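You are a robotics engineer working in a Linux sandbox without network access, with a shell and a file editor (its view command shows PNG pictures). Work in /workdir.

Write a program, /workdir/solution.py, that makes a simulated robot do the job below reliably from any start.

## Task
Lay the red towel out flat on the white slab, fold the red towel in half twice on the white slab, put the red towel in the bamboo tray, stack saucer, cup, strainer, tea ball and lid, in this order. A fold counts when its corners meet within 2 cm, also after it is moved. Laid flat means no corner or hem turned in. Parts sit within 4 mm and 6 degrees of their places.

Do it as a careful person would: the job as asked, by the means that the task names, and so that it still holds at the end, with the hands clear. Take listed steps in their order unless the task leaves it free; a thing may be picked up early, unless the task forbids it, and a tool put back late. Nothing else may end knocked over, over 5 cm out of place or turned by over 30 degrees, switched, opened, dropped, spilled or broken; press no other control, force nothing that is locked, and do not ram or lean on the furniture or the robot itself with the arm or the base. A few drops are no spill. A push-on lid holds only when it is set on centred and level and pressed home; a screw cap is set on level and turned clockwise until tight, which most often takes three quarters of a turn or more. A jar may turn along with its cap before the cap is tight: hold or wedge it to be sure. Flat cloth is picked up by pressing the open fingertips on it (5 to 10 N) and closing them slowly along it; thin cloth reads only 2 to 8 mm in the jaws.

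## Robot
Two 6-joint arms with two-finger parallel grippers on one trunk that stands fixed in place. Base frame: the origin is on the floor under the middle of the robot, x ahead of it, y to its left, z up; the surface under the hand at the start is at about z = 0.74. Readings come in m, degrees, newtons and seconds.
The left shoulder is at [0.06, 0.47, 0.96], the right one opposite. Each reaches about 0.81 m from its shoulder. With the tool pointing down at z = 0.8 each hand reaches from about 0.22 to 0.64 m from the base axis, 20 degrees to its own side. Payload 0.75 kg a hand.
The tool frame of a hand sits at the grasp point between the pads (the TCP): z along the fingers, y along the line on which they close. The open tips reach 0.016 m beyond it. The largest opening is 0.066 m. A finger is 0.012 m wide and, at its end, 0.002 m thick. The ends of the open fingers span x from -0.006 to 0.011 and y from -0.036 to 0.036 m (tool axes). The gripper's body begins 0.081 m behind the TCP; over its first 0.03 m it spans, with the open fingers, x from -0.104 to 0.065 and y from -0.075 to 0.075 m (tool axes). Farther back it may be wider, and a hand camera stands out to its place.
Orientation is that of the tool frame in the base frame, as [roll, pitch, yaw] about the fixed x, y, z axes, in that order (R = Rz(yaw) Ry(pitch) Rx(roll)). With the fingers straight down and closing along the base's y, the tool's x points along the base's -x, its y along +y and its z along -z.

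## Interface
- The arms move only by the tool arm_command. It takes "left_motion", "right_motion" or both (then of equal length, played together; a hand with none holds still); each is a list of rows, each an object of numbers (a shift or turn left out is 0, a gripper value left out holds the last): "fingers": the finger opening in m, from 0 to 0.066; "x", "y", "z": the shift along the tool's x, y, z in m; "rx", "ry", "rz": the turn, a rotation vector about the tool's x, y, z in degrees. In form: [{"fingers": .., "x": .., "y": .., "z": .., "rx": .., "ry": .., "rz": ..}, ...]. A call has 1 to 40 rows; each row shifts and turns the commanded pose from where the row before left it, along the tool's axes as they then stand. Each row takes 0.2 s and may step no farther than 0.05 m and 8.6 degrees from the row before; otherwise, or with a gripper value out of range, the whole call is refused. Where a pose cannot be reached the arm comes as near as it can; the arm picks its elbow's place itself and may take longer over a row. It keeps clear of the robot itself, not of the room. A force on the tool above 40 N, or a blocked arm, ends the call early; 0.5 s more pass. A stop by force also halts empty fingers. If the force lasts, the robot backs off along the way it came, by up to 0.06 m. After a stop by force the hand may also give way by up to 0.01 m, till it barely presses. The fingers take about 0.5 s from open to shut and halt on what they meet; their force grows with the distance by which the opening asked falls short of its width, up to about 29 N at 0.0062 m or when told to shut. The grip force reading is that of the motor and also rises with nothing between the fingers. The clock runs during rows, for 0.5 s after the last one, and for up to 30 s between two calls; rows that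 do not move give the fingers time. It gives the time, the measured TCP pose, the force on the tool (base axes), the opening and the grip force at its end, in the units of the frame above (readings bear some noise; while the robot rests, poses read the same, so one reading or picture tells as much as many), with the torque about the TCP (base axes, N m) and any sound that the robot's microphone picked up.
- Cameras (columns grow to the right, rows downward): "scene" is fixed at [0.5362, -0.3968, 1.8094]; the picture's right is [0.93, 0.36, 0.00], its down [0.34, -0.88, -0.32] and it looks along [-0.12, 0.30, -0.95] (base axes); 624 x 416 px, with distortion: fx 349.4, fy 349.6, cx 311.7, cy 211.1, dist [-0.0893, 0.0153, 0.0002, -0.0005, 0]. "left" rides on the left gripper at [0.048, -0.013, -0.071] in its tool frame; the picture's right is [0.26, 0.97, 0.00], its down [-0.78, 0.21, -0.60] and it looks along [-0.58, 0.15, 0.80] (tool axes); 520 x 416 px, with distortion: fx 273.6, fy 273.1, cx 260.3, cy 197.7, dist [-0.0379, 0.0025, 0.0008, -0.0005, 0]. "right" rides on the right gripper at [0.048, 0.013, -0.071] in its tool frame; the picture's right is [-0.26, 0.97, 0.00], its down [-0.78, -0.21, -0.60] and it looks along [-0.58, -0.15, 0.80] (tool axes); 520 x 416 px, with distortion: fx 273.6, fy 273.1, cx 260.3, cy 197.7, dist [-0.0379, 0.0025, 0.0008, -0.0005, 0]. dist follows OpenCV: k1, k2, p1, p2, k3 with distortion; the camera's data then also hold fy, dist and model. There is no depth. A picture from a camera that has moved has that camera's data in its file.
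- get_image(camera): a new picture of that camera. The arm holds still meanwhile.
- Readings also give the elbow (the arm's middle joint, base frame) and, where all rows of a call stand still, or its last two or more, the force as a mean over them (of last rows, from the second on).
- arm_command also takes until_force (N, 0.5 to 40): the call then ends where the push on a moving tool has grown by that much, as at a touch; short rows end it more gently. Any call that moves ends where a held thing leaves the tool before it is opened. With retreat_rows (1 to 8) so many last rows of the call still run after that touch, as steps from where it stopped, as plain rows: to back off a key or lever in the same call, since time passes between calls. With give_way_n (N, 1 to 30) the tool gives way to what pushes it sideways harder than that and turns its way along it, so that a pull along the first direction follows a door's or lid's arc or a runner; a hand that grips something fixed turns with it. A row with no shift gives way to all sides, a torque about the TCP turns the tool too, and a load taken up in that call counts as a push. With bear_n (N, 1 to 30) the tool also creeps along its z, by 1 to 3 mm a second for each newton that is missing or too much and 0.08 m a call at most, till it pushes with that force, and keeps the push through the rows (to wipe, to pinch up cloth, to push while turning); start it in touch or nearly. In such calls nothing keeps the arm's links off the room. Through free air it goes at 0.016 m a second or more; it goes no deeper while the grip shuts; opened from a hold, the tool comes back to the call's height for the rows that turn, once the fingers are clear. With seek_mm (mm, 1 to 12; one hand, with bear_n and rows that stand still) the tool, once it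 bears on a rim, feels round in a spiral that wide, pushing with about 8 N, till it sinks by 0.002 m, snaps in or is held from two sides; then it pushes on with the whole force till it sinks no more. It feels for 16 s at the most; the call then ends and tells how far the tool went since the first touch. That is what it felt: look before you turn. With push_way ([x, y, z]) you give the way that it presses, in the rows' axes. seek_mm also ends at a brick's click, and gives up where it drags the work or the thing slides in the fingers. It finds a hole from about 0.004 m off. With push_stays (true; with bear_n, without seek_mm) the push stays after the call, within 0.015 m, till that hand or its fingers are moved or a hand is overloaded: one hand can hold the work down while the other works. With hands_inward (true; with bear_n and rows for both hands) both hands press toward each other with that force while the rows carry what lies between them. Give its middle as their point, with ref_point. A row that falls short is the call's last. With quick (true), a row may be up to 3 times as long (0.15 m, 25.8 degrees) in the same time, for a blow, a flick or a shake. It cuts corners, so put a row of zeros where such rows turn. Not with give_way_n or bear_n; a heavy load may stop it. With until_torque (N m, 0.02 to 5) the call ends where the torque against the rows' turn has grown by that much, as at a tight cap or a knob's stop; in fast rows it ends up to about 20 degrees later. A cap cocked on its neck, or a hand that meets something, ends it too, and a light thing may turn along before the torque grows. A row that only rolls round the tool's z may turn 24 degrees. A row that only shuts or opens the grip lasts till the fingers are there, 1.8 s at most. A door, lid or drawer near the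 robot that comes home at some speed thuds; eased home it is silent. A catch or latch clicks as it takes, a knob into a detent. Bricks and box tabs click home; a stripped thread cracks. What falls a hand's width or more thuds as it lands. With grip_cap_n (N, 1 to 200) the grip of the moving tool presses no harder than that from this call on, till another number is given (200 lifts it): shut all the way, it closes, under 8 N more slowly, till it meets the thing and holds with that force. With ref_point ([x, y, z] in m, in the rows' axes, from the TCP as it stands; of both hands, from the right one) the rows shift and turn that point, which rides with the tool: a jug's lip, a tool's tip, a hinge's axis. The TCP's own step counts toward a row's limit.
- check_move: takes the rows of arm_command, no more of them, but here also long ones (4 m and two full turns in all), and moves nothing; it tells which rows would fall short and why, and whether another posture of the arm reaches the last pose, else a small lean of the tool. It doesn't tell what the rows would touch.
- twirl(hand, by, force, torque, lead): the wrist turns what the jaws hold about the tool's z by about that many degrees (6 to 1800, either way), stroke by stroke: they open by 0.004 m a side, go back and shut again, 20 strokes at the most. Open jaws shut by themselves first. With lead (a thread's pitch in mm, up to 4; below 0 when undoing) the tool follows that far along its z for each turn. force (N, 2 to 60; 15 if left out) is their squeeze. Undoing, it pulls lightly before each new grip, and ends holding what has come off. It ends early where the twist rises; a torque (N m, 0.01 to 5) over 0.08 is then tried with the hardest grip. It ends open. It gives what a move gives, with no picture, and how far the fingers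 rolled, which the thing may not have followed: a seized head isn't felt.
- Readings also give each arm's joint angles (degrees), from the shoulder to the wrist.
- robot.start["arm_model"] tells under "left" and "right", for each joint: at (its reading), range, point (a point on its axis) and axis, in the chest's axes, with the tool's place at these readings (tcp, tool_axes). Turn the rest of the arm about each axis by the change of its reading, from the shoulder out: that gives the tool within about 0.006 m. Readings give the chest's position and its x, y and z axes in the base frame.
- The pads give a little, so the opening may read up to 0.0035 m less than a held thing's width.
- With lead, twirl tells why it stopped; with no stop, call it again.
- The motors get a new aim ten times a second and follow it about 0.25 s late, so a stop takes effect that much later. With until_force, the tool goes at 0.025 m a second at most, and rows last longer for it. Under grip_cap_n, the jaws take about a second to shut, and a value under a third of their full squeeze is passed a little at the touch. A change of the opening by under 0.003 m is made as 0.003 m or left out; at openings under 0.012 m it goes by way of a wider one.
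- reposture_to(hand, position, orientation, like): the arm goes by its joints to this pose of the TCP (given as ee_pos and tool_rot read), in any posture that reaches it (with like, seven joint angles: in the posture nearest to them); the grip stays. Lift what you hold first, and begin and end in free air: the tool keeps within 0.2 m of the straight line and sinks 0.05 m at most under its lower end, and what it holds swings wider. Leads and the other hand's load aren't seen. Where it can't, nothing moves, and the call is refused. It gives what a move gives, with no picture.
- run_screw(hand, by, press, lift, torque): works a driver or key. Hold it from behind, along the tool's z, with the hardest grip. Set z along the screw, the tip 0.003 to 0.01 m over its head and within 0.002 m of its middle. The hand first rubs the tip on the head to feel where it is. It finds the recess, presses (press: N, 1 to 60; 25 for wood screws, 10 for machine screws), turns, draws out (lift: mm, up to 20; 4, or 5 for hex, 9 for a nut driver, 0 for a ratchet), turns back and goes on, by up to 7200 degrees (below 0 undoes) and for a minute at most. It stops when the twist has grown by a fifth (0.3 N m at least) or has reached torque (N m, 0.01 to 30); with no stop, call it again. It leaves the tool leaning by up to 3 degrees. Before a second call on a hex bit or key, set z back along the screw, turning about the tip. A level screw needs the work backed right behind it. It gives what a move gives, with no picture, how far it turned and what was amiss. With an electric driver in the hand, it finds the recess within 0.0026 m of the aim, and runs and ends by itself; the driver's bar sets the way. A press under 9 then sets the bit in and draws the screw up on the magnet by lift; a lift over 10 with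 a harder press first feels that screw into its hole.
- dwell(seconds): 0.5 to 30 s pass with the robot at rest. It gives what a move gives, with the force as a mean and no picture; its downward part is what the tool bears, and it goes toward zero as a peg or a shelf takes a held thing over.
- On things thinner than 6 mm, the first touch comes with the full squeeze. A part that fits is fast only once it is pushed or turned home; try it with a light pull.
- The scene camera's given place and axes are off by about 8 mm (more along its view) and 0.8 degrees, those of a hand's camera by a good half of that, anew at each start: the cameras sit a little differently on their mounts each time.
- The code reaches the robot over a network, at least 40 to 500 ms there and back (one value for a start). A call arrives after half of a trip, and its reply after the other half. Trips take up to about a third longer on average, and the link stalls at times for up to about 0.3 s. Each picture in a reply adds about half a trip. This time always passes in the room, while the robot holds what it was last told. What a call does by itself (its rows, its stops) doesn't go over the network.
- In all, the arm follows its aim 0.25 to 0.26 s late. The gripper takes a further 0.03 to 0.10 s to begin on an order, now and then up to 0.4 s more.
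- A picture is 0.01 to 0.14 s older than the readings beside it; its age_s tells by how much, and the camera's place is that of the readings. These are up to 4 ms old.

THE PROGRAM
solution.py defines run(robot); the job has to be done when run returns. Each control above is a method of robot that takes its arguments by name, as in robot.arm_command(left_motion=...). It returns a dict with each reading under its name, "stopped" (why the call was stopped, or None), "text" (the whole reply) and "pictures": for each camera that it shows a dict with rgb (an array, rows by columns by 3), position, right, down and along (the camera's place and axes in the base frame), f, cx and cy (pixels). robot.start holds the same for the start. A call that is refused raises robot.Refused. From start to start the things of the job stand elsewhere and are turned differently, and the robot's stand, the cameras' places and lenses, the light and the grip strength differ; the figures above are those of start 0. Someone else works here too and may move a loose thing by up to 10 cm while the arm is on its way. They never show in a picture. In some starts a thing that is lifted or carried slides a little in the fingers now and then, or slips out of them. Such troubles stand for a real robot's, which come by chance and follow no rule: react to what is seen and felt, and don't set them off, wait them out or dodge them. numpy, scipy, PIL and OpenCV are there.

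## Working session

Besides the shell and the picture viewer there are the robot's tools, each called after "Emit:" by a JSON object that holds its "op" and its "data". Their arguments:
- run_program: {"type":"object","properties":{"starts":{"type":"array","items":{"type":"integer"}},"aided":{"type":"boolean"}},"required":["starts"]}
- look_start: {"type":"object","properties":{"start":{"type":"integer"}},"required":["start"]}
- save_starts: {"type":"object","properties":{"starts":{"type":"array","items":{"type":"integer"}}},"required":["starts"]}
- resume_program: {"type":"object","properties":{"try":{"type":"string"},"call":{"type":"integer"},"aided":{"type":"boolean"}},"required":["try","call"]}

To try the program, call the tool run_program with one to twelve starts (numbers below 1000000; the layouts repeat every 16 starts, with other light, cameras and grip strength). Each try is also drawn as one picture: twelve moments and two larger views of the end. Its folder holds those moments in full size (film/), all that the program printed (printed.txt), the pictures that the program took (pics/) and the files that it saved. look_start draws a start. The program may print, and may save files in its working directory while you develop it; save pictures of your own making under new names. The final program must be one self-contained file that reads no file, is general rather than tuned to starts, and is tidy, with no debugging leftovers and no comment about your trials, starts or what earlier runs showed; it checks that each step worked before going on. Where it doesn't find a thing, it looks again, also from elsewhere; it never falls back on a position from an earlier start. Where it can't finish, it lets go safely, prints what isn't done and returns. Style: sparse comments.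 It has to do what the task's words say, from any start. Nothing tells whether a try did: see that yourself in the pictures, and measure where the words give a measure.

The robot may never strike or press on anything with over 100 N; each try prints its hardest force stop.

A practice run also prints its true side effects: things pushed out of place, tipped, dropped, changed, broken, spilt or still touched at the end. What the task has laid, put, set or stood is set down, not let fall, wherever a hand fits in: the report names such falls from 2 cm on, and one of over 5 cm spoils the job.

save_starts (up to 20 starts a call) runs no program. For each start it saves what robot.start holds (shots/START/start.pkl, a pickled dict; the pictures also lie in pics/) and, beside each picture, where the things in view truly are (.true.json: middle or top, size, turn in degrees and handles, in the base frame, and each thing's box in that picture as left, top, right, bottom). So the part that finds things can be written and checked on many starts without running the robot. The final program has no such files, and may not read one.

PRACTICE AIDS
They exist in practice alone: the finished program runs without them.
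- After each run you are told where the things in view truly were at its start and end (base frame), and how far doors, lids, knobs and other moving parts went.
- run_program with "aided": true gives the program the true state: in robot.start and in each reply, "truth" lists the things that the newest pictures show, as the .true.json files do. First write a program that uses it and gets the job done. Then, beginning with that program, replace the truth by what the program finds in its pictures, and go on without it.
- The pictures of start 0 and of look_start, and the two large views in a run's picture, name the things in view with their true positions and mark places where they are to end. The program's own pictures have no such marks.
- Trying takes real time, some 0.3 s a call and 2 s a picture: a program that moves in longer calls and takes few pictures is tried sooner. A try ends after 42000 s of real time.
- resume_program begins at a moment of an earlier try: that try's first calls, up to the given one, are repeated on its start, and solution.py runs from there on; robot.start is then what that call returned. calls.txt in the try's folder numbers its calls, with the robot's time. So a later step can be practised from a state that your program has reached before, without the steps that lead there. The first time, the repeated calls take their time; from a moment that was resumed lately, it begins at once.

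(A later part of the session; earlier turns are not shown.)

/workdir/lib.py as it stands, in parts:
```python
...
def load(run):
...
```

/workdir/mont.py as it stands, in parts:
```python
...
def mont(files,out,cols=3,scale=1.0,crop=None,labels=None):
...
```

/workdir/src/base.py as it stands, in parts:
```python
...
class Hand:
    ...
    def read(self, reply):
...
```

```bash
cd /workdir && cat src/base.py src/cam.py
```

```text
import numpy as np
import cv2
from scipy import ndimage, optimize
from scipy.spatial.transform import Rotation as Rot

TIP = np.array([0.003, 0.0, 0.016])     # middle of the fingertips, tool axes
UPPER, FORE, WRIST = np.array([0.0595, 0.0, 0.3]), 0.3, 0.2
LOW = np.radians([-170, -100, 24, -170, 16, -172])
HIGH = np.radians([170, 68, 174, 170, 123, 172])
BAND = np.radians([0.12, 0.7, 0.4, 0.25, 0.22, 0.15])      # how far friction holds a joint behind its order
STIFF = np.array([45.0, 160, 140, 12, 35, 12])              # N m a radian
BODY_BALLS = [(x, y, -0.089, 0.017) for x in (-0.014, 0.014) for y in (-0.06, -0.03, 0, 0.03, 0.06)] + \
             [(-0.085, 0, -0.115, 0.031), (-0.045, 0, -0.125, 0.02), (0, 0, -0.125, 0.032), (0, 0, -0.16, 0.032)]
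FINGER_BALLS = [(0.003, 0.001, 0.011, 0.006), (0.002, 0.005, -0.004, 0.011), (0.001, 0.008, -0.027, 0.018), (0, 0.008, -0.055, 0.027)]
OPEN = 0.066
SLAB = (0.4, 0.5)
UP = np.array([0.0, 0.0, 1.0])


class Trouble(Exception):
    pass


# ---------------------------------------------------------------- geometry

def unit(v):
    v = np.asarray(v, float)
    return v / max(np.linalg.norm(v), 1e-9)


def dist(a, b):
    return float(np.linalg.norm(np.asarray(a)[:2] - np.asarray(b)[:2]))


def heading(v):
    return np.degrees(np.arctan2(v[1], v[0]))


def direction(deg):
    return np.array([np.cos(np.radians(deg)), np.sin(np.radians(deg)), 0.0])


def wrap(angle, period=360.0):
    return (angle + period / 2) % period - period / 2


def at(p, z):
    return np.array([p[0], p[1], z], float)


def about_y(a):
    c, s = np.cos(a), np.sin(a)
    return np.array([[c, 0, s], [0, 1, 0], [-s, 0, c]])


def about_z(a):
    c, s = np.cos(a), np.sin(a)
    return np.array([[c, -s, 0], [s, c, 0], [0, 0, 1]])


def turned(vector):
    return cv2.Rodrigues(np.array(vector, float))[0]


def turn_between(Ra, Rb):
    return Rot.from_matrix(Ra.T @ Rb).as_rotvec()


def tool(yaw, tilt=0.0, spin=0.0):
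    """Fingers down, leaning by tilt toward the heading yaw and closing across it, then spun about their own axis."""
    return about_z(np.radians(yaw)) @ about_y(np.radians(180 - tilt)) @ about_z(np.radians(spin))


# ---------------------------------------------------------------- arms

class Hand:
    """Poses are those of the fingertips' middle; joint vectors are in radians, without the offsets the motors don't see."""

    def __init__(self, name, start):
        self.name, self.side = name, 1.0 if name == 'left' else -1.0
        self.shoulder = np.array(start['chest position'], float) + start['arm_model'][name]['point'][1]
        self.offset, self.shift = np.zeros(6), np.zeros(3)
        self.mount = None
        self.read(start)
        self.order = self.aim = self.slack = self.q

    def links(self, q):
        upper = about_z(q[0]) @ about_y(q[1])
        fore = upper @ about_y(q[2])
        R = fore @ about_z(q[3]) @ about_y(q[4]) @ about_z(q[5])
        elbow = self.shoulder + self.shift + upper @ UPPER
        wrist = elbow + FORE * fore[:, 2]
        return elbow, wrist, wrist + WRIST * R[:, 2], R

    def forward(self, q):
        _, _, tcp, R = self.links(q)
        return tcp + R @ TIP, R

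    def inverse(self, tip, R, near):
        w = tip - R @ TIP - WRIST * R[:, 2] - self.shoulder - self.shift
        upper, crook = np.linalg.norm(UPPER), np.arctan2(UPPER[0], UPPER[2])
        bend = np.arccos(np.clip((w @ w - upper ** 2 - FORE ** 2) / (2 * upper * FORE), -1, 1))
        rise = np.arctan2(np.hypot(w[0], w[1]), w[2]) - np.arctan2(FORE * np.sin(bend), upper + FORE * np.cos(bend))
        arm = [np.arctan2(w[1], w[0]), rise - crook, bend + crook]
        M = (about_z(arm[0]) @ about_y(arm[1] + arm[2])).T @ R
        a, b, c = np.arctan2(M[1, 2], M[0, 2]), np.arccos(np.clip(M[2, 2], -1, 1)), np.arctan2(M[2, 1], -M[2, 0])
        return near + wrap(np.array(arm + [a, b, c]) - near, 2 * np.pi)

    def read(self, reply):
        n, s = self.name, -self.side
        j = reply[n + '_joint angles']
        R = Rot.from_euler('xyz', reply[n + '_tool_rot'], degrees=True).as_matrix()
        rough = np.radians([s * j[0], j[1], j[3], s * j[4], j[5], s * j[6]])
        fine = self.inverse(reply[n + '_ee_pos'] + self.shift + R @ TIP, R, rough)
        self.q = fine if np.abs(fine - rough).max() < 0.01 else rough
        self.gap, self.force = reply[n + '_finger_gap'], np.array(reply[n + '_ft_force'], float)

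    def order_for(self, aim):
        """The order that brings the joints to aim: friction holds each a dead band behind its order, at slack."""
        change = aim - self.slack
        moves = np.abs(change) > 0.15 * BAND
        self.slack = np.where(moves, self.slack + change, self.slack)
        self.order = np.where(moves, self.slack + np.sign(change) * BAND, self.order)
        self.aim = aim
        return self.order

    def row(self, a, b):
        (_, _, p, R), (_, _, p2, R2) = self.links(a), self.links(b)
        return [*map(float, R.T @ (p2 - p)), *map(float, np.degrees(turn_between(R, R2)))]

    def pushing(self, force):
        """The aim at which the soft joints push with this force where the fingertips are held up."""
        tip = self.forward(self.aim)[0]
        return self.aim + np.array([(self.forward(self.aim + 1e-4 * e)[0] - tip) @ force for e in np.eye(6)]) / 1e-4 / STIFF

    @property
    def pose(self):
        return self.forward(self.q + self.offset)

    @property
    def tip(self):
        return self.pose[0]

    @property
    def goal(self):
        return self.forward(self.aim + self.offset)

    def bearing(self, p):
        return heading(np.asarray(p)[:2] - self.shoulder[:2])

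    def reaches(self, tip, R, spare=0.0):
        q = self.inverse(np.asarray(tip, float), R, np.array([0, 0, 1, 0, 1.0, 0]))
        return bool(np.all(q > LOW + np.radians(spare)) and np.all(q < HIGH - np.radians(spare)))

    def tilt_for(self, tip, yaw, wish=0.0):
        """The tilt nearest to wish with which tip is reached with ease, or None."""
        tilts = sorted(np.arange(-45.0, 80.0), key=lambda t: abs(t - wish))
        return next((t for t in tilts if self.reaches(tip, tool(yaw, t), 4)), None)

    def lean(self, tip, yaw=None, wish=0.0):
        yaw = self.bearing(tip) if yaw is None else yaw
        tilt = self.tilt_for(tip, yaw, wish)
        if tilt is None:
            raise Trouble(f'the {self.name} hand does not reach {np.round(tip, 2)}')
        return tool(yaw, tilt)

    def ease(self, tip, R, spare=4.0):
        """R, leant toward or away from the shoulder by as little as the reach needs."""
        axis = np.cross(direction(self.bearing(tip)), UP)
        for tilt in sorted(np.radians(np.arange(-60.0, 80.0, 2)), key=abs):
            if self.reaches(tip, turned(tilt * axis) @ R, spare):
                return turned(tilt * axis) @ R
        raise Trouble(f'the {self.name} hand does not reach {np.round(tip, 2)}')

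    def balls(self, tip, R, gap=OPEN):
        """Centres and radii of balls that fill the hand and the forearm."""
        fingers = [(x, s * (gap / 2 + y), z, r) for s in (-1, 1) for x, y, z, r in FINGER_BALLS]
        own = np.array(BODY_BALLS + fingers + [(0.05, -0.013 * self.side, -0.073, 0.017)])
        elbow, wrist, tcp, _ = self.links(self.inverse(np.asarray(tip, float), R, np.array([0, 0, 1, 0, 1.0, 0])))
        return np.r_[tcp + own[:, :3] @ R.T, np.linspace(wrist, elbow, 7)], np.r_[own[:, 3], [0.035] * 7]


def space(a, b):
    """Least distance between two sets of balls."""
    return float((np.linalg.norm(a[0][:, None] - b[0], axis=2) - a[1][:, None] - b[1]).min())


class Rig:
    def __init__(self, robot):
        self.robot = robot
        self.left, self.right = Hand('left', robot.start), Hand('right', robot.start)
        self.hands = (self.left, self.right)
        self.last = robot.start
        self.table = 0.74
        self.scene = None
        self.white = {}

    def send(self, tracks, free=True, **options):
        """tracks: hand -> [(joints, opening)], one a row. True if all rows were played."""
        rows = {h: [] for h in tracks}
        for steps in zip(*tracks.values()):
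            before = {h: h.order for h in tracks}
            moves = {h: h.order_for(aim) - before[h] for h, (aim, _) in zip(tracks, steps)}
            sizes = [np.linalg.norm(np.reshape(h.row(before[h], h.order), (2, 3)), axis=1) for h in tracks]
            n = int(np.max(sizes / np.array([0.045, 7.8]))) + 1
            for h, (_, opening) in zip(tracks, steps):
                for k in range(n):
                    row = dict(zip(('x', 'y', 'z', 'rx', 'ry', 'rz'), h.row(before[h] + moves[h] * k / n, before[h] + moves[h] * (k + 1) / n)))
                    rows[h].append(row if opening is None else dict(row, fingers=float(np.clip(opening, 0, OPEN))))
        played = True
        for k in range(0, len(rows[h]), 40):
            if played:
                self.last = self.robot.arm_command(**{h.name + '_motion': r[k:k + 40] for h, r in rows.items()}, **options)
                played = not (self.last['stopped'] or 'short by' in self.last['text'])
        for h in self.hands:
            h.read(self.last)
        for h in tracks:
            if not played:
                h.order = h.aim = h.slack = h.q
            elif free:
                h.order, h.slack = h.order + h.q - h.slack, h.q
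        return played

    def go(self, goals, step=0.03, turn=6.0, rest=0, **options):
        """goals: hand -> (tip, rotation, opening) or a list of such; None keeps a value. The hands move together."""
        goals = {h: g if isinstance(g, list) else [g] for h, g in goals.items()}
        tracks = {h: [] for h in goals}
        now = {h: h.goal for h in goals}
        for k in range(len(next(iter(goals.values())))):
            legs, n = {}, 1
            for h, g in goals.items():
                tip, R, opening = (tuple(g[k]) + (None, None))[:3]
                tip, R = now[h][0] if tip is None else np.asarray(tip, float), now[h][1] if R is None else R
                legs[h] = (*now[h], tip, turn_between(now[h][1], R), opening)
                n = max(n, np.linalg.norm(tip - now[h][0]) / step, np.degrees(np.linalg.norm(legs[h][3])) / turn)
                now[h] = (tip, R)
            n = int(np.ceil(n - 1e-6))
            for h, (a, Ra, b, w, opening) in legs.items():
                for i in range(1, n + 1):
                    near, tip = (tracks[h][-1][0] if tracks[h] else h.aim) + h.offset, a + (b - a) * i / n
                    q = h.inverse(tip, h.ease(tip, Ra @ turned(w * i / n), 0), near)
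                    tracks[h].append((q - h.offset, opening))
        return self.send({h: t + [t[-1]] * rest for h, t in tracks.items()}, **options)

    def settle(self, hands, within=0.0015, tries=3):
        """Repeats the last aim, till the fingertips are there."""
        for _ in range(tries):
            off = [h for h in hands if np.linalg.norm(h.tip - h.goal[0]) > within]
            if off:
                self.send({h: [(h.aim, None)] * 2 for h in off})

    def picture(self, camera):
        self.seen = self.robot.get_image(camera=camera)
        return self.seen['pictures'][camera]

    def look(self, hand=None):
        return self.place(View(self.picture(hand.name if hand else 'scene'), hand))

    def place(self, view):
        hand = view.hand
        if self.scene is None:
            return view
        view.white = self.white[hand]
        view.clear = np.ones(view.rgb.shape[:2], np.uint8)
        if hand:
            _, _, tcp, R = hand.links(hand.q + hand.offset)
            view.p, view.R = tcp + R @ hand.mount[0], R @ hand.mount[1]
            view.clear[hand.fingers] = 0
        else:
            view.p, view.R = self.scene
        return view


# ---------------------------------------------------------------- cameras

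class View:
    """A picture with the place and axes that its camera really had."""

    def __init__(self, picture, hand=None):
        self.rgb, self.hand = picture['rgb'], hand
        self.K = np.array([[picture['f'], 0, picture['cx']], [0, picture.get('fy', picture['f']), picture['cy']], [0, 0, 1.0]])
        self.lens = np.array(picture.get('dist', np.zeros(5)), float)
        u, _, v = np.linalg.svd(np.array([picture['right'], picture['down'], picture['along']], float).T)
        self.p, self.R = np.array(picture['position'], float), u @ v
        self.f = self.K[0, 0]

    def pixels(self, points):
        c = (np.asarray(points, float) - self.p) @ self.R
        depth = np.where(c[..., 2] > 1e-3, c[..., 2], np.nan)
        x, y = c[..., 0] / depth, c[..., 1] / depth
        k1, k2, p1, p2, k3 = self.lens
        r = x * x + y * y
        r = np.where(r < 2.5, r, np.nan)
        s = 1 + r * (k1 + r * (k2 + r * k3))
        u, v = x * s + 2 * p1 * x * y + p2 * (r + 2 * x * x), y * s + p1 * (r + 2 * y * y) + 2 * p2 * x * y
        return np.nan_to_num(np.stack([u * self.K[0, 0] + self.K[0, 2], v * self.K[1, 1] + self.K[1, 2]], -1), nan=-1e4)

    def sights(self, pixels):
        """Lines of sight in the camera's own axes."""
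        pixels = np.asarray(pixels, float).reshape(-1, 1, 2)
        if not len(pixels):
            return np.zeros((0, 3))
        stop = (cv2.TERM_CRITERIA_COUNT, 20, 0)
        flat = cv2.undistortPointsIter(pixels, self.K, self.lens, None, None, stop).reshape(-1, 2)
        return np.c_[flat, np.ones(len(flat))]

    def on_plane(self, pixels, z):
        rays = self.sights(pixels) @ self.R.T
        return self.p + rays * ((z - self.p[2]) / np.minimum(rays[:, 2], -1e-3))[:, None]

    def within(self, pixels, margin=2):
        h, w = self.rgb.shape[:2]
        return np.all((pixels >= margin) & (pixels <= np.array([w, h]) - 1 - margin), -1)


def sample(image, pixels):
    pixels = np.asarray(pixels, float)
    if image.ndim == 3:
        return np.stack([sample(image[..., k], pixels) for k in range(image.shape[2])], -1)
    return ndimage.map_coordinates(image, [pixels[..., 1], pixels[..., 0]], order=1, mode='nearest')


def edge_points(image, least):
    """Sub-pixel edge points of a smooth one-channel image, with normals toward the brighter side."""
    gx, gy = cv2.Sobel(image, cv2.CV_32F, 1, 0) / 8, cv2.Sobel(image, cv2.CV_32F, 0, 1) / 8
    size = np.hypot(gx, gy)
    ys, xs = np.nonzero(size[4:-4, 4:-4] > least)
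    ys, xs = ys + 4, xs + 4
    points, mid = np.c_[xs, ys].astype(float), size[ys, xs]
    normals = np.c_[gx[ys, xs], gy[ys, xs]] / mid[:, None]
    back, front = sample(size, points - normals), sample(size, points + normals)
    crest = (mid >= back) & (mid > front)
    shift = 0.5 * (back - front) / np.minimum(back - 2 * mid + front, -1e-6)
    return (points + shift[:, None] * normals)[crest], normals[crest]


def slab_edges(view):
    """Points where white borders on wood, and the normals toward the white."""
    rgb = cv2.GaussianBlur(view.rgb.astype(np.float32), (0, 0), 1.0) + 1
    points, normals = edge_points(np.ascontiguousarray(rgb[..., 2]), 7)
    white, wood = sample(rgb, points + 3.5 * normals), sample(rgb, points - 3.5 * normals)
    r, g, b = (wood / white).T
    keep = (white[:, 2] > 100) & (white[:, 0] < 1.3 * white[:, 2]) & (wood[:, 0] > 55)
    keep &= (r > 1.3 * b) & (r < 2.6 * b) & (r > 1.15 * g) & (r < 1.7 * g) & (g > 1.1 * b)
    return points[keep], normals[keep]


def rectangle(centre, yaw, size, z):
    """Corners, counter-clockwise from the near right one."""
    signs = np.array([[-1, -1], [1, -1], [1, 1], [-1, 1]]) * np.asarray(size) / 2
    return at(centre, z) + np.c_[signs, np.zeros(4)] @ about_z(yaw).T


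def find_slab(view, z):
    """Rough centre and yaw of the slab: its edge points vote for them."""
    points, normals = slab_edges(view)
    spots = view.on_plane(points, z)[:, :2]
    along = view.on_plane(points + normals[:, ::-1] * [1, -1], z)[:, :2] - spots
    inward = view.on_plane(points + normals, z)[:, :2] - spots
    across = along[:, ::-1] * [1, -1] / np.linalg.norm(along, axis=1)[:, None]
    across *= np.sign(np.sum(across * inward, 1))[:, None]
    grid = np.stack(np.meshgrid(np.arange(0.2, 0.8, 0.008), np.arange(-0.4, 0.4, 0.008)), -1).reshape(-1, 2)
    best = (0, None, 0)
    for yaw in np.radians(np.arange(-20, 21, 2)):
        axes, votes = about_z(yaw)[:2, :2], np.zeros(len(grid))
        local, facing, centres = spots @ axes, across @ axes, grid @ axes
        for k in (0, 1):
            for sign in (-1, 1):
                own = local[facing[:, k] * -sign > 0.95][::2]
                near = np.abs(own[:, k] - centres[:, k, None] - sign * SLAB[k] / 2) < 0.008
                near &= np.abs(own[:, 1 - k] - centres[:, 1 - k, None]) < SLAB[1 - k] / 2
                votes += np.sqrt(near.sum(1))
        if votes.max() > best[0]:
            best = (votes.max(), grid[votes.argmax()], yaw)
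    return best[1:] if best[0] > 10 else None


def off_line(p, R, sights, a, b):
    """Angle by which each sight misses the line from a to b, and the line's normal in the picture."""
    normal = R.T @ np.cross(b - p, a - p)
    normal /= np.hypot(normal[0], normal[1])
    return sights @ normal, normal[:2]
```

```bash
cd /workdir && cat src/calib.py src/dev.py lib.py
```

```text
def robust_fit(misses, z, scale, rounds=2):
    """Gauss-Newton on misses(z) with outliers played down; z is in units of its prior spread."""
    for _ in range(rounds):
        r = misses(z)
        J = np.array([(misses(z + 1e-3 * e) - r) / 1e-3 for e in np.eye(len(z))]).T
        w = 1 / (scale ** 2 + r ** 2)
        z = z - np.linalg.solve(J.T @ (J * w[:, None]) + np.eye(len(z)), J.T @ (w * r) + z)
    return z


def some(indices, most):
    return indices[np.linspace(0, len(indices) - 1, min(len(indices), most)).astype(int)]


def finger_lines():
    """Outline of the open fingers' ends in tool axes, as the hand camera sees it."""
    lines = [((14.0, 14.7, -14.0), (7.9, 1.9, 16.0)), ((8.35, 0, 15.8), (-2.2, 0, 15.9)), ((-2.2, 0, 15.9), (-11.9, 2.7, -14.0))]
    return [[(np.array(p) / 1000 + [0, OPEN / 2, 0]) * [1, side, 1] for p in line[::side]] for side in (-1, 1) for line in lines]


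def calibrate(rig, scene, shots):
    """Fits joint offsets, camera mounts and the slab's place to the slab's edges and the fingers' outline."""
    found = find_slab(scene, rig.table)
    if found is None:
        raise Trouble('the white slab was not found')
    arm = np.r_[0.015, 0.008, 0.008, 0.035, 0.02, 0.05, [0.007] * 3, [0.006] * 3, 0.3, [0.003] * 3]
    prior = np.r_[0.03, 0.03, 0.03, 0.01, 0.0005, 0.0005, [0.01] * 3, [0.015] * 3, 0.3, arm, arm]
    own = {rig.left: slice(13, 29), rig.right: slice(29, 45)}
    mounts, outlines = {}, {}
    for h in rig.hands:
        view, q = next((v, q) for v, q in shots if v.hand is h)
        _, _, tcp, R = h.links(q)
        mounts[h] = (R.T @ (view.p - tcp), R.T @ view.R)
        backdrop = np.max([v.rgb.max(2) for v, _ in shots if v.hand is h], 0).astype(np.float32)
        points, normals = edge_points(cv2.GaussianBlur(backdrop, (0, 0), 1.0), 15)
        outlines[h] = (view, view.sights(points), -normals)
    sources = [(v, q, (v, v.sights(e[0]), e[1])) for v, q in [(scene, None)] + shots for e in [slab_edges(v)]]

    def mount(x, h):
        return mounts[h][0] + x[own[h]][6:9], turned(x[own[h]][9:12]) @ mounts[h][1]

    def corners(x):
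        return rectangle(found[0] + x[:2], found[1] + x[2], SLAB + x[4:6], rig.table + x[3])

    def cases(x):
        """Camera place and axes, the edge shift of its optics, the lines it sees and its edge points."""
        c = corners(x)
        sides = list(zip(c, np.roll(c, -1, 0)))
        for view, q, edges in sources:
            if q is None:
                yield view.p + x[6:9], turned(x[9:12]) @ view.R, x[12], sides, edges
            else:
                y, (p, R) = x[own[view.hand]], mount(x, view.hand)
                _, _, tcp, Rt = view.hand.links(q + y[:6])
                yield tcp + y[13:] + Rt @ p, Rt @ R, y[12], sides, edges
        for h in rig.hands:
            yield *mount(x, h), 0.0, FINGER, outlines[h]

    z = np.zeros(len(prior))
    for gate, scale in ((45, 10), (25, 5), (12, 2), (5, 1), (2.5, 0.6), (1.5, 0.5)):
        picks = []
        for k, (p, R, _, lines, (view, sights, normals)) in enumerate(cases(z * prior)):
            picks.append([])
            for j, (a, b) in enumerate(lines):
                miss, normal = off_line(p, R, sights, a, b)
                rays = sights @ R.T
                across = np.cross(rays, np.cross(b - a, a - p))
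                along = (across @ (p - a)) / (across @ (b - a) + 1e-12)
                fits = np.nonzero((np.abs(miss) * view.f < gate) & (normals @ normal > 0.95) & (along > 0.04) & (along < 0.96))[0]
                if len(fits) >= 8 and (k < len(sources) or gate < 20):
                    picks[-1].append((j, sights[some(fits, 20 if k < len(sources) else 8)]))

        def misses(z):
            return np.concatenate([off_line(p, R, sights, *lines[j])[0] * edges[0].f - shift
                                   for (p, R, shift, lines, edges), pick in zip(cases(z * prior), picks) for j, sights in pick])

        z = robust_fit(misses, z, scale)
    x, left = z * prior, misses(z)
    for h in rig.hands:
        seen = sum(len(pick) for (v, _, _), pick in zip(sources, picks) if v.hand is h)
        if seen < 10 or np.median(np.abs(left)) > 0.5:
            raise Trouble('the cameras could not be matched to the slab')
    for h in rig.hands:
        h.offset, h.shift, h.mount = x[own[h]][:6], x[own[h]][13:], mount(x, h)
    for h in (None, *rig.hands):
        views = [v for v, _, _ in sources if v.hand is h]
        whites = [sample(v.rgb.astype(np.float32), points + 5 * normals) for v in views for points, normals in [slab_edges(v)]]
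        rig.white[h] = np.median(np.concatenate(whites), 0)
    for h in rig.hands:
        dark = np.max([v.rgb.max(2) for v, _ in shots if v.hand is h], 0) < 0.5 * rig.white[h].max()
        parts = ndimage.label(dark)[0]
        h.fingers = ndimage.binary_dilation(ndimage.binary_fill_holes(np.isin(parts, parts[-1]) & dark), iterations=4)
    rig.scene = (scene.p + x[6:9], turned(x[9:12]) @ scene.R)
    scene.p, scene.R = rig.scene
    rig.slab, rig.slab_yaw = corners(x).mean(0), found[1] + x[2]
    rig.table = rig.slab[2]
    rig.report = (x, left, [len(p) for p in picks])


FINGER = finger_lines()
SURVEY = [(0.26, 0.22, 1.08, -20, 0), (0.52, 0.24, 1.02, -125, 0), (0.33, 0.17, 0.93, -45, 0),
          (0.36, 0.30, 1.03, -50, -18), (0.42, 0.15, 1.0, -80, 25), (0.27, 0.20, 1.0, 15, 0)]


def park(rig, hands=None):
    rig.go({h: ([0.27, 0.5 * h.side, 1.03], tool(0), OPEN) for h in hands or rig.hands})


def survey(rig):
    park(rig)
    scene, shots = rig.look(), []
    for x, y, z, yaw, tilt in SURVEY:
        rig.go({h: ([x, y * h.side, z], tool(yaw * h.side, tilt)) for h in rig.hands}, rest=1)
        shots += [(rig.look(h), h.q) for h in rig.hands]
    calibrate(rig, scene, shots)
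    return scene, shots

import pickle
np.set_printoptions(precision=4, suppress=True, linewidth=200)
LOG, MOVES = [], []
def truth(rig, name='red towel', reply=None):
    for t in (reply or rig.last).get('truth') or []:
        if t['name'] == name: return t
_look = Rig.look
def look(self, hand=None, tag=''):
    v = _look(self, hand); LOG[-1].update(p=v.p, R=v.R, tag=tag, table=self.table); return v
Rig.look = look
_picture = Rig.picture
def picture(self, cam, tag=''):
    pic = _picture(self, cam)
    LOG.append(dict(tag=tag, cam=cam, pic=pic, truth=self.seen.get('truth'), q={h.name: h.q.copy() for h in self.hands}, gap={h.name: h.gap for h in self.hands}, off={h.name: h.offset.copy() for h in self.hands}, clock=self.last['clock'], call=len(MOVES)))
    return pic
Rig.picture = picture
_send = Rig.send
def send(self, tracks, **o):
    ok = _send(self, tracks, **o)
    MOVES.append({h.name: dict(aim=h.aim.copy(), goal=h.goal[0], order=h.order.copy(), q=h.q.copy(), F=h.force.copy(), gap=h.gap, moved=h in tracks, tip=h.tip) for h in self.hands} | dict(ok=ok, stopped=self.last['stopped'], clock=self.last['clock'], text=self.last['text'], n=len(next(iter(tracks.values()))), o=o))
    if not ok and not o.get('until_force'): print('!! call not played', self.last['clock'], self.last['stopped'], [l for l in self.last['text'].split('\n') if 'short' in l])
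    return ok
Rig.send = send
def state(rig, tag, h=None):
    s = '%-8s t=%.0f ' % (tag, rig.last['clock'])
    for k in ([h] if h else rig.hands):
        s += '%s %s gap %.4f F %s | ' % (k.name[0], k.tip, k.gap, k.force)
    print(s)
def towel(rig, tag, show=True):
    rig.look(None, tag)
    t = truth(rig, reply=rig.seen)
    if t and show: print('  towel', tag, t['own_corners'], t['lies_open'], t['top_z'], {k: v for k, v in t.items() if k not in ('name', 'centre', 'corners', 'own_corners', 'lies_open', 'top_z', 'box')} or '')
    return t
def save(**extra):
    pickle.dump(dict(pics=LOG, moves=MOVES, **extra), open('log.pkl', 'wb'))

def mine(rig, p):
    s = np.array(truth(rig, 'white slab', rig.start0)['top'])
    return (np.array(p) - s) @ about_z(rig.slab_yaw).T + rig.slab
def corners_now(rig, tag, show=True):
    t = towel(rig, tag, False); c = mine(rig, t['own_corners'])
    if show: print('  towel', tag, (c * 1000).round().astype(int).tolist(), t['lies_open'], t['top_z'])
    return c
def keep(rig):
    return dict(table=rig.table, slab=rig.slab, slab_yaw=rig.slab_yaw, scene=rig.scene, hands={h.name: (h.offset, h.shift, h.mount, h.fingers) for h in rig.hands},
                white={h.name if h else 'scene': w for h, w in rig.white.items()})
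def resume(rig, run):
    S = pickle.load(open(f'/workdir/runs/{run}/log.pkl', 'rb'))
    rig.start0 = S.get('start0', S['start']); S = S['state']
    rig.table, rig.slab, rig.slab_yaw, rig.scene = S['table'], S['slab'], S['slab_yaw'], S['scene']
    rig.white = {None: S['white']['scene']}
    for h in rig.hands:
        h.offset, h.shift, h.mount, h.fingers = S['hands'][h.name]; rig.white[h] = S['white'][h.name]

def run(robot):
    rig = Rig(robot); rig.start0 = robot.start
    try: job(rig)
    except Trouble as e: print('TROUBLE', e)
    finally: save(start=robot.start, start0=rig.start0, state=keep(rig))

def variant():
    lines = open('/workdir/variant.txt').read().strip().split('\n')
    open('/workdir/variant.txt', 'w').write('\n'.join(lines[1:]) + '\n')
    print('VARIANT', lines[0]); return eval(lines[0])
def spreadof(rig, tag):
    t = towel(rig, tag, False); c = mine(rig, t['own_corners'])
    d = max(dist(a, b) for a in c for b in c)
    print('  %s spread %.0f' % (tag, d * 1000), ((c - at(c.mean(0), rig.table)) * 1000).round().astype(int).tolist(), 'at', c.mean(0)[:2].round(3), t['lies_open'], t['top_z'])
    return c, mine(rig, t['corners'])
def press_open(rig, hands, to=0.064, force=3):
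    down = {h: h.aim for h in hands}
    rig.send({h: [(h.pushing(-force * UP), o) for o in np.linspace(0, to, int(to / 0.008) + 1)] for h in hands}, free=False)
    for h in hands: h.aim = down[h]
    rig.go({h: (h.goal[0] + 0.05 * UP,) for h in hands}, step=0.015)
def audit(rig, path, gap=0.01):
    L, R = rig.hands
    print('  audit', [('' if all(h.reaches(*p[h][:2], 1) for h in p) else 'X', round(space(*(h.balls(*p[h][:2], gap) for h in rig.hands)) * 1000),
          round(min((b[0][:, 2] - b[1])[:14].min() - rig.table for b in (h.balls(*p[h][:2], gap) for h in rig.hands)) * 1000)) for p in path])
    return together(*path)
def true_tray(rig):
    rig.look(None, 'tray'); t = truth(rig, 'towel tray', rig.seen)
    return at(mine(rig, t['top']), rig.table), wrap(t['yaw'] + 90 + np.degrees(rig.slab_yaw), 180)
import pickle,json,time,sys
exec(''.join(open(f'src/{n}.py').read() for n in 'base cam calib cloth towel tray'.split()))
np.set_printoptions(precision=4, suppress=True, linewidth=200)
from mont import mont
def load(run):
    D=pickle.load(open(f'runs/{run}/log.pkl','rb')); S=D['state']
    for d in D['pics']:
        if 'p' in d:
            v=View(d['pic']); v.p,v.R=d['p'],d['R']; v.white=S['white'][d['cam']]; v.clear=np.ones(v.rgb.shape[:2],np.uint8); v.hand=d['cam']!='scene'
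            if d['cam']!='scene': v.clear[S['hands'][d['cam']][3]]=0
            d['v']=v
    s0=np.array(next(t for t in D['start0']['truth'] if t['name']=='white slab')['top'])
    D['mine']=lambda p:(np.array(p)-s0)@about_z(S['slab_yaw']).T+S['slab']
    D['T']={t['name']:t for d in D['pics'][::-1] for t in d['truth'] or []}
    return D
```

```bash
cd /workdir && cat src/tray.py src/e34.py && cat t2.py && python3 - <<'E'
import json
for s in (0,5,7):
    for t in json.load(open(f'shots/{s}/pics/000_scene.true.json')) if isinstance(json.load(open(f'shots/{s}/pics/000_scene.true.json')),list) else json.load(open(f'shots/{s}/pics/000_scene.true.json'))['things']:
        if 'towel' in t['name'] : continue
        print(s,{k:v for k,v in t.items() if k!='box'})
E
```

```text
# ---------------------------------------------------------------- the tray and the board

TRAY, BOARD = (0.26, 0.2), (0.3, 0.17)
WALL, RIM, FLOOR = 0.007, 0.022, 0.006


def find_box(top, mask, size):
    """Centre and heading of the rectangle of this size that mask fills best, and how well (1 at most)."""
    n = len(mask)
    inner = tuple(int(round(s / top.step)) | 1 for s in size[::-1])
    outer = tuple(s + 2 * int(0.012 / top.step) for s in inner)
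    best = (-1.0, None, 0.0)
    for steps in (np.arange(-88.0, 90, 4), np.arange(-3, 3.1, 0.5)):
        for yaw in best[2] + steps:
            M = cv2.getRotationMatrix2D((n / 2, n / 2), -yaw, 1)
            level = cv2.warpAffine(mask.astype(np.float32), M, (n, n))
            a, b = (cv2.boxFilter(level, -1, k, normalize=False, borderType=cv2.BORDER_CONSTANT) for k in (inner, outer))
            score = a / np.prod(inner) - 0.5 * (b - a) / (np.prod(outer) - np.prod(inner))
            if score.max() > best[0]:
                spot = np.argwhere(score > score.max() - 0.005).mean(0)
                best = (score.max(), top.places(cv2.invertAffineTransform(M) @ [spot[1], spot[0], 1]), yaw)
    return best[1], wrap(best[2], 180), best[0]


def tray_in(view, around, table):
    top = Top(view, at(around, table + 0.018), 0.45, 0.003)
    r, g, b = np.moveaxis(cv2.GaussianBlur(top.rgb, (0, 0), 1) + 1e-3, -1, 0)
    bamboo = top.seen & (g > 0.7 * r) & (g < 0.9 * r) & (b < 0.76 * g) & (g - b > 0.85 * (r - g)) & (r > 0.3)
    centre, yaw, fit = find_box(top, ndimage.binary_fill_holes(top.shaped(bamboo | top.cloth, cv2.MORPH_CLOSE, 0.012)) & (ndimage.distance_transform_edt(~bamboo) * top.step < 0.09), TRAY)
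    top.dbg = bamboo; tray_in.top = top
    return (at(centre, table), yaw) if fit > 0.65 else None, fit


def board_in(view, around, table):
    top = Top(view, at(around, table + 0.012), 0.3, 0.003)
    smooth = cv2.GaussianBlur(top.rgb, (0, 0), 1)
    dark = top.seen & (smooth.max(2) < 0.55) & (np.ptp(smooth, axis=2) < 0.2 * smooth.max(2))
    centre, yaw, fit = find_box(top, dark, BOARD)
    top.dbg = dark; board_in.top = top
    return (at(centre, table), yaw) if fit > 0.35 else None, fit


def slide_tray(rig, now, goal):
    """Takes the tray by the middle of its right rim; now and goal are (centre, heading of the long side)."""
    h = rig.right
    (p, R), (p2, R2) = [(at(c - (TRAY[1] - WALL) / 2 * direction(yaw + 90), rig.table + 0.011), tool(yaw)) for c, yaw in (now, goal)]
    rig.go({h: [(p + 0.1 * UP, R, 0.03), (p + 0.03 * UP,)]})
    rig.settle([h], 0.002)
    rig.go({h: [(p,), (None, None, 0), (None,), (None,)]}, step=0.012)
    held = 0.003 < h.gap < 0.012
    if held:
        rig.go({h: (p2 + 0.002 * UP, R2)}, step=0.02, turn=4)
    rig.go({h: [(None, None, 0.03), (None,), (h.goal[0] + 0.1 * UP,)]})
    return held

def job(rig):
    L, R = rig.hands
    survey(rig); park(rig); rig.look(None, 'parked'); z = rig.table
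    T = {t['name']: t for t in rig.seen['truth']}
    for k, (p, yaw, tilt) in enumerate([((0.25, 0.33, 1.04), 0, 0), ((0.42, 0.33, 1.04), 0, 0), ((0.42, 0.46, 1.04), -70, 0)]):
        rig.go({L: (p, tool(yaw, tilt))}, rest=1); rig.look(L, 'over%d' % k)
        T.update({t['name']: t for t in rig.seen['truth']})
    for name in ('green saucer', 'green tea cup', 'tea strainer', 'pressed tea ball', 'green cup lid'):
        t = T[name]; c = mine(rig, t['centre']); top = t['foot_top_z'][1]
        p = at(c, max(top + (0.13 if 'saucer' in name else 0.07), 0.85))
        rig.go({L: [carry(L, at(L.tip, 0.9)), carry(L, at(p, 0.9)), carry(L, p)]}, rest=1); rig.look(L, name)
        p = at(c - 0.06 * direction(L.bearing(c)), 0.86)
        if p[0] > 0.27: rig.go({L: carry(L, p, 25)}, rest=1); rig.look(L, name + ' side')
exec(open('lib.py').read())
Ds=[load(f'062_start{k}') for k in (0,3,9,12)]
ims=[];lab=[]
for name,H in (('green saucer',0.014),('green tea cup',0.066),('tea strainer',0.043),('green cup lid',0.033)):
    rs=np.arange(0.003,0.056,0.0002); zs=np.arange(-0.002,H+0.006,0.0005); acc=np.zeros((len(zs),len(rs)))
    a=np.linspace(0,2*np.pi,48,endpoint=False); ring=np.c_[np.cos(a),np.sin(a),0*a]
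    for D in Ds:
        t=D['T'][name]; foot=D['mine']([*t['centre'][:2],t['foot_top_z'][0]])
        for d in D['pics']:
            if d['tag'].startswith(name):
                v=d['v']; im=cv2.GaussianBlur(v.rgb.astype(np.float32),(0,0),0.8)
                g=np.sqrt((cv2.Sobel(im,-1,1,0)**2+cv2.Sobel(im,-1,0,1)**2).sum(2))/8
                P=foot+rs[None,:,None,None]*ring+zs[:,None,None,None]*UP
                px=v.pixels(P); acc+=(np.sqrt(sample(g,px))*v.within(px)).mean(2)
    pk=(acc==ndimage.maximum_filter(acc,(9,7)))
    print(name,[(round(rs[j]*1000,1),round(zs[i]*1000,1),round(acc[i,j],1)) for i,j in sorted(np.argwhere(pk),key=lambda q:-acc[q[0],q[1]])[:7]])
0 {'name': 'white slab', 'top': [0.448, -0.02, 0.74], 'size': [0.5, 0.4], 'yaw': -90.0}
0 {'name': 'green saucer', 'centre': [0.318, 0.258, 0.757], 'size': [0.102, 0.102, 0.014], 'yaw': -25.0, 'tilt': 0, 'foot_top_z': [0.75, 0.764]}
0 {'name': 'green tea cup', 'centre': [0.421, 0.372, 0.783], 'size': [0.062, 0.062, 0.066], 'yaw': -90.0, 'tilt': 0, 'foot_top_z': [0.75, 0.816]}
0 {'name': 'tea strainer', 'centre': [0.634, 0.316, 0.761], 'size': [0.063, 0.063, 0.043], 'yaw': 72.0, 'tilt': 0, 'foot_top_z': [0.74, 0.783]}
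0 {'name': 'pressed tea ball', 'centre': [0.535, 0.277, 0.762], 'size': [0.026, 0.026, 0.026], 'yaw': -91.0, 'tilt': 13, 'foot_top_z': [0.745, 0.779]}
0 {'name': 'green cup lid', 'centre': [0.309, 0.372, 0.766], 'size': [0.064, 0.064, 0.033], 'yaw': 86.0, 'tilt': 0, 'foot_top_z': [0.75, 0.783]}
0 {'name': 'tea board', 'centre': [0.423, 0.325, 0.747], 'size': [0.17, 0.3, 0.015], 'yaw': -90.0, 'tilt': 0, 'foot_top_z': [0.74, 0.755]}
5 {'name': 'white slab', 'top': [0.498, -0.02, 0.74], 'size': [0.5, 0.4], 'yaw': -90.0}
5 {'name': 'green saucer', 'centre': [0.365, 0.244, 0.757], 'size': [0.102, 0.102, 0.014], 'yaw': 48.0, 'tilt': 0, 'foot_top_z': [0.75, 0.764]}
5 {'name': 'green tea cup', 'centre': [0.52, 0.365, 0.783], 'size': [0.062, 0.062, 0.066], 'yaw': -104.0, 'tilt': 0, 'foot_top_z': [0.75, 0.816]}
5 {'name': 'tea strainer', 'centre': [0.504, 0.241, 0.771], 'size': [0.063, 0.063, 0.043], 'yaw': 36.0, 'tilt': 0, 'foot_top_z': [0.75, 0.793]}
5 {'name': 'pressed tea ball', 'centre': [0.596, 0.276, 0.762], 'size': [0.026, 0.026, 0.026], 'yaw': -91.0, 'tilt': 13, 'foot_top_z': [0.745, 0.779]}
5 {'name': 'green cup lid', 'centre': [0.645, 0.346, 0.763], 'size': [0.064, 0.064, 0.033], 'yaw': -104.0, 'tilt': 23, 'foot_top_z': [0.733, 0.794]}
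5 {'name': 'tea board', 'centre': [0.484, 0.323, 0.747], 'size': [0.17, 0.3, 0.015], 'yaw': -90.0, 'tilt': 0, 'foot_top_z': [0.74, 0.755]}
5 {'name': 'bamboo tray', 'centre': [0.433, -0.326, 0.751], 'size': [0.2, 0.26, 0.022], 'yaw': -94.0, 'tilt': 0, 'foot_top_z': [0.74, 0.762]}
7 {'name': 'white slab', 'top': [0.448, 0.03, 0.74], 'size': [0.5, 0.4], 'yaw': -90.0}
7 {'name': 'green saucer', 'centre': [0.681, 0.282, 0.747], 'size': [0.102, 0.102, 0.014], 'yaw': -93.0, 'tilt': 0, 'foot_top_z': [0.74, 0.754]}
7 {'name': 'green tea cup', 'centre': [0.311, 0.442, 0.783], 'size': [0.062, 0.062, 0.066], 'yaw': 166.0, 'tilt': 0, 'foot_top_z': [0.75, 0.816]}
7 {'name': 'tea strainer', 'centre': [0.433, 0.316, 0.771], 'size': [0.063, 0.063, 0.043], 'yaw': 85.0, 'tilt': 0, 'foot_top_z': [0.75, 0.793]}
7 {'name': 'pressed tea ball', 'centre': [0.51, 0.318, 0.762], 'size': [0.026, 0.026, 0.026], 'yaw': -92.0, 'tilt': 13, 'foot_top_z': [0.745, 0.779]}
7 {'name': 'green cup lid', 'centre': [0.565, 0.407, 0.762], 'size': [0.064, 0.064, 0.033], 'yaw': -7.0, 'tilt': 18, 'foot_top_z': [0.736, 0.789]}
7 {'name': 'tea board', 'centre': [0.399, 0.367, 0.747], 'size': [0.17, 0.3, 0.015], 'yaw': -91.0, 'tilt': 0, 'foot_top_z': [0.74, 0.755]}
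7 {'name': 'bamboo tray', 'centre': [0.386, -0.348, 0.751], 'size': [0.2, 0.26, 0.022], 'yaw': -88.0, 'tilt': 0, 'foot_top_z': [0.74, 0.762]}
```

View /workdir/start0/pics/000_scene.png

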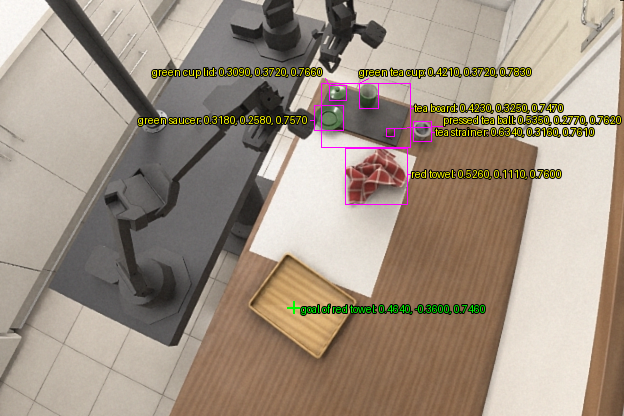

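```bash
cd /workdir && cat z.py mont.py src/cloth.py && python3 - <<'E'
exec(open('lib.py').read())
ims=[];lab=[]
for k in (0,5,7,9):
    D=load(f'062_start{k}')
    for d in D['pics']:
        if d['tag'] in('over0','over1','over2'):
            ims.append(d['v'].rgb);lab.append(f"{k} {d['tag']}")
import inspect;print(inspect.signature(mont))
mont(ims,lab,3) if True else 0
E
```

```text
import pickle,cv2,numpy as np,sys
from mont import mont
# z.py tags runs : scene pictures zoomed round the towel, hand pictures whole
ims=[];lab=[]
for s in sys.argv[2:]:
    D=pickle.load(open(f'runs/{s}/log.pkl','rb'))
    for k,d in enumerate(D['pics']):
        if any(d['tag'].startswith(t) for t in sys.argv[1].split(',')):
            im=d['pic']['rgb'][...,::-1]
            if d['cam']=='scene':
                t=next((t for t in d['truth'] or [] if t['name']=='red towel'),None)
                b=t['box'] if t and 'box' in t else None
                if b is None:
                    f=im.astype(float);m=(f[...,2]>1.7*f[...,1])&(f[...,2]>90)&(f[...,1]<1.25*f[...,0]);ys,xs=np.nonzero(m);c=(np.median(xs),np.median(ys)) if len(xs) else (312,208)
                else: c=((b[0]+b[2])/2,(b[1]+b[3])/2)
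                x=int(np.clip(c[0]-100,0,424));y=int(np.clip(c[1]-80,0,256))
                im=cv2.resize(im[y:y+160,x:x+200],(520,416),interpolation=cv2.INTER_CUBIC)
            ims.append(im);lab.append(f"{s[:3]}.{s[9:]} #{k} {d['tag']} {d['cam'][0]}")
n=len(ims);mont(ims,'v/m.png',3 if n<7 else 4 if n<13 else 5,0.9 if n<7 else 0.7 if n<13 else 0.58,labels=lab)
import sys,cv2,numpy as np,os
def mont(files,out,cols=3,scale=1.0,crop=None,labels=None):
    ims=[]
    for i,f in enumerate(files):
        im=cv2.imread(f) if isinstance(f,str) else f.copy()
        if crop: im=im[crop[1]:crop[3],crop[0]:crop[2]]
        if scale!=1: im=cv2.resize(im,None,fx=scale,fy=scale,interpolation=cv2.INTER_CUBIC if scale>1 else cv2.INTER_AREA)
        im=np.ascontiguousarray(im)
        t=labels[i] if labels else (os.path.basename(f)[:-4] if isinstance(f,str) else str(i))
        cv2.putText(im,t,(3,14),0,0.5,(0,0,0),3);cv2.putText(im,t,(3,14),0,0.5,(0,255,255),1)
        ims.append(im)
    H=max(i.shape[0] for i in ims);W=max(i.shape[1] for i in ims)
    cols=min(cols,len(ims))
    rows=(len(ims)+cols-1)//cols
    M=np.zeros((rows*H,cols*W,3),np.uint8)
    for k,im in enumerate(ims):
        r,c=divmod(k,cols);M[r*H:r*H+im.shape[0],c*W:c*W+im.shape[1]]=im
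    cv2.imwrite(out,M)
if __name__=='__main__':
    import argparse
    a=argparse.ArgumentParser();a.add_argument('files',nargs='+');a.add_argument('-o',default='v/m.png');a.add_argument('-c',type=int,default=3);a.add_argument('-s',type=float,default=1);a.add_argument('--crop',type=int,nargs=4)
    a=a.parse_args();mont(a.files,a.o,a.c,a.s,a.crop)


# ---------------------------------------------------------------- seeing the towel

class Top:
    """What a view shows of a level square, as seen from above: rows run along x, columns along y."""

    def __init__(self, view, centre, half, step):
        self.view, self.step, self.origin = view, step, np.asarray(centre, float) - [half, half, 0]
        n = int(2 * half / step)
        pixels = view.pixels(self.places(np.stack(np.meshgrid(np.arange(n), np.arange(n)), -1))).astype(np.float32)
        self.rgb = cv2.remap(view.rgb, pixels, None, cv2.INTER_LINEAR).astype(np.float32) / view.white
        self.seen = cv2.remap(view.clear, pixels, None, cv2.INTER_NEAREST) > 0
        self.open = self.shaped(self.seen, cv2.MORPH_ERODE, 0.008)
        r, g, b = np.moveaxis(self.rgb, -1, 0)
        self.red = (r - g - 1.35 * np.maximum(g - b, 0)) / (r + 0.08)
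        pink = self.shaped((self.red > 0.075) & (r - g > 0.03) & self.seen, cv2.MORPH_OPEN, 0.002)
        red = self.shaped(pink & (self.red > 0.3), cv2.MORPH_OPEN, 0.004)
        self.cloth = ndimage.binary_fill_holes(ndimage.binary_propagation(red, mask=self.shaped(pink, cv2.MORPH_CLOSE, 0.012)))

    def shaped(self, mask, how, width):
        n = int(width / self.step) | 1
        disc = cv2.getStructuringElement(cv2.MORPH_ELLIPSE, (n, n))
        return cv2.morphologyEx(mask.astype(np.uint8), how, disc, borderType=cv2.BORDER_CONSTANT, borderValue=0) > 0

    def places(self, pixels):
        pixels = np.asarray(pixels, float)
        return self.origin + self.step * np.stack([pixels[..., 1], pixels[..., 0], 0 * pixels[..., 0]], -1)

    def pixels(self, places):
        return (np.asarray(places, float) - self.origin)[..., 1::-1] / self.step

    def value(self, image, places):
        return sample(image.astype(np.float32), self.pixels(places))

    def outlines(self):
        """Of each piece of cloth, counter-clockwise, a point a millimetre."""
        for line in cv2.findContours(self.cloth.astype(np.uint8), cv2.RETR_EXTERNAL, cv2.CHAIN_APPROX_NONE)[0]:
            if cv2.contourArea(line) * self.step ** 2 > 5e-4:
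                line = self.places(ndimage.gaussian_filter1d(line[:, 0].astype(float), 0.8, axis=0, mode='wrap'))
                line = np.r_[line, line[:1]]
                way = np.r_[0, np.cumsum(np.linalg.norm(np.diff(line, axis=0), axis=1))]
                yield np.array([np.interp(np.arange(0, way[-1], 0.001), way, k) for k in line.T]).T

    def grain(self, places):
        """Heading of the stripes there, up to a quarter turn, and how clear it is."""
        smooth = cv2.GaussianBlur(self.red, (0, 0), 0.0008 / self.step)
        slope = self.value(cv2.Sobel(smooth, -1, 0, 1), places) + 1j * self.value(cv2.Sobel(smooth, -1, 1, 0), places)
        total = np.sum(slope ** 4 / (np.abs(slope) ** 2 + 1e-9))
        return np.degrees(np.angle(total)) / 4, abs(total) / (np.sum(np.abs(slope) ** 2) + 1e-9)


def straight(points):
    """Middle and direction of the line through the points, and how far they stray from it."""
    middle = points.mean(0)
    way = np.linalg.svd(points - middle)[2][0]
    way *= np.sign(way @ (points[-1] - points[0]))
    return middle, way, float(np.sqrt(np.mean(np.cross(points - middle, way)[:, 2] ** 2)))


class Corner:
    """Where two straight edges of the outline meet. flaw is under 1 for a corner of the towel; ear is how much of its tip is missing."""

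    def __init__(self, top, line, k):
        legs = [line[(k + s * np.arange(16, 46)) % len(line)] for s in (1, -1)]
        legs = [leg[top.value(top.open, leg) > 0.99] for leg in legs]
        self.flaw, self.point = np.inf, line[k]
        if min(map(len, legs)) < 12:
            return
        (p, a, bent_a), (q, b, bent_b) = map(straight, legs)
        self.point = p + a * np.cross(q - p, b)[2] / (np.cross(a, b)[2] + 1e-9)
        self.edges, self.inward = (a, b), unit(a + b)
        self.ear = float(np.linalg.norm(line - self.point, axis=1).min())
        steps = np.arange(0.008, 0.05, 0.001)
        inside = self.point + steps[:, None, None] * a + steps[:, None] * b
        grain, clear = top.grain(inside[top.value(top.cloth & top.open, inside) > 0.99])
        self.flaws = np.array([abs(np.degrees(np.arccos(np.clip(a @ b, -1, 1))) - 90) / 20, max(bent_a, bent_b) / 0.002, self.ear / 0.022,
                               abs(wrap(grain - heading(self.inward) - 45, 90)) / 14, (1 - clear) / 0.7])
        self.flaw = float(self.flaws.max() + 0.1 * self.flaws.sum()) / 1.3


def find_corners(top):
    found = []
    for line in top.outlines():
        ahead, behind = np.roll(line, -28, 0) - line, np.roll(line, 28, 0) - line
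        angle = np.degrees(np.arctan2(np.cross(ahead, behind)[:, 2], np.sum(ahead * behind, 1))) % 360
        peaks = (angle < 135) & (angle == ndimage.minimum_filter1d(angle, 35, mode='wrap')) & (top.value(top.open, line) > 0.99)
        found += [Corner(top, line, k) for k in np.nonzero(peaks)[0]]
    return sorted((c for c in found if c.flaw < 3), key=lambda c: c.flaw)
(files, out, cols=3, scale=1.0, crop=None, labels=None)Traceback (most recent call last):
  File "<stdin>", line 9, in <module>
  File "/workdir/mont.py", line 18, in mont
    cv2.imwrite(out,M)
    ~~~~~~~~~~~^^^^^^^
cv2.error: OpenCV(4.12.0) :-1: error: (-5:Bad argument) in function 'imwrite'
> Overload resolution failed:
>  - Expected 'filename' to be a str or path-like object
>  - Expected 'filename' to be a str or path-like object
```

```bash
cd /workdir && python3 z.py over0,over1,over2 062_start0 062_start5 062_start7 062_start9 && cp v/m.png v/a.png && python3 z.py green,tea,pressed 062_start5 062_start7
```

```text
(no output)
```

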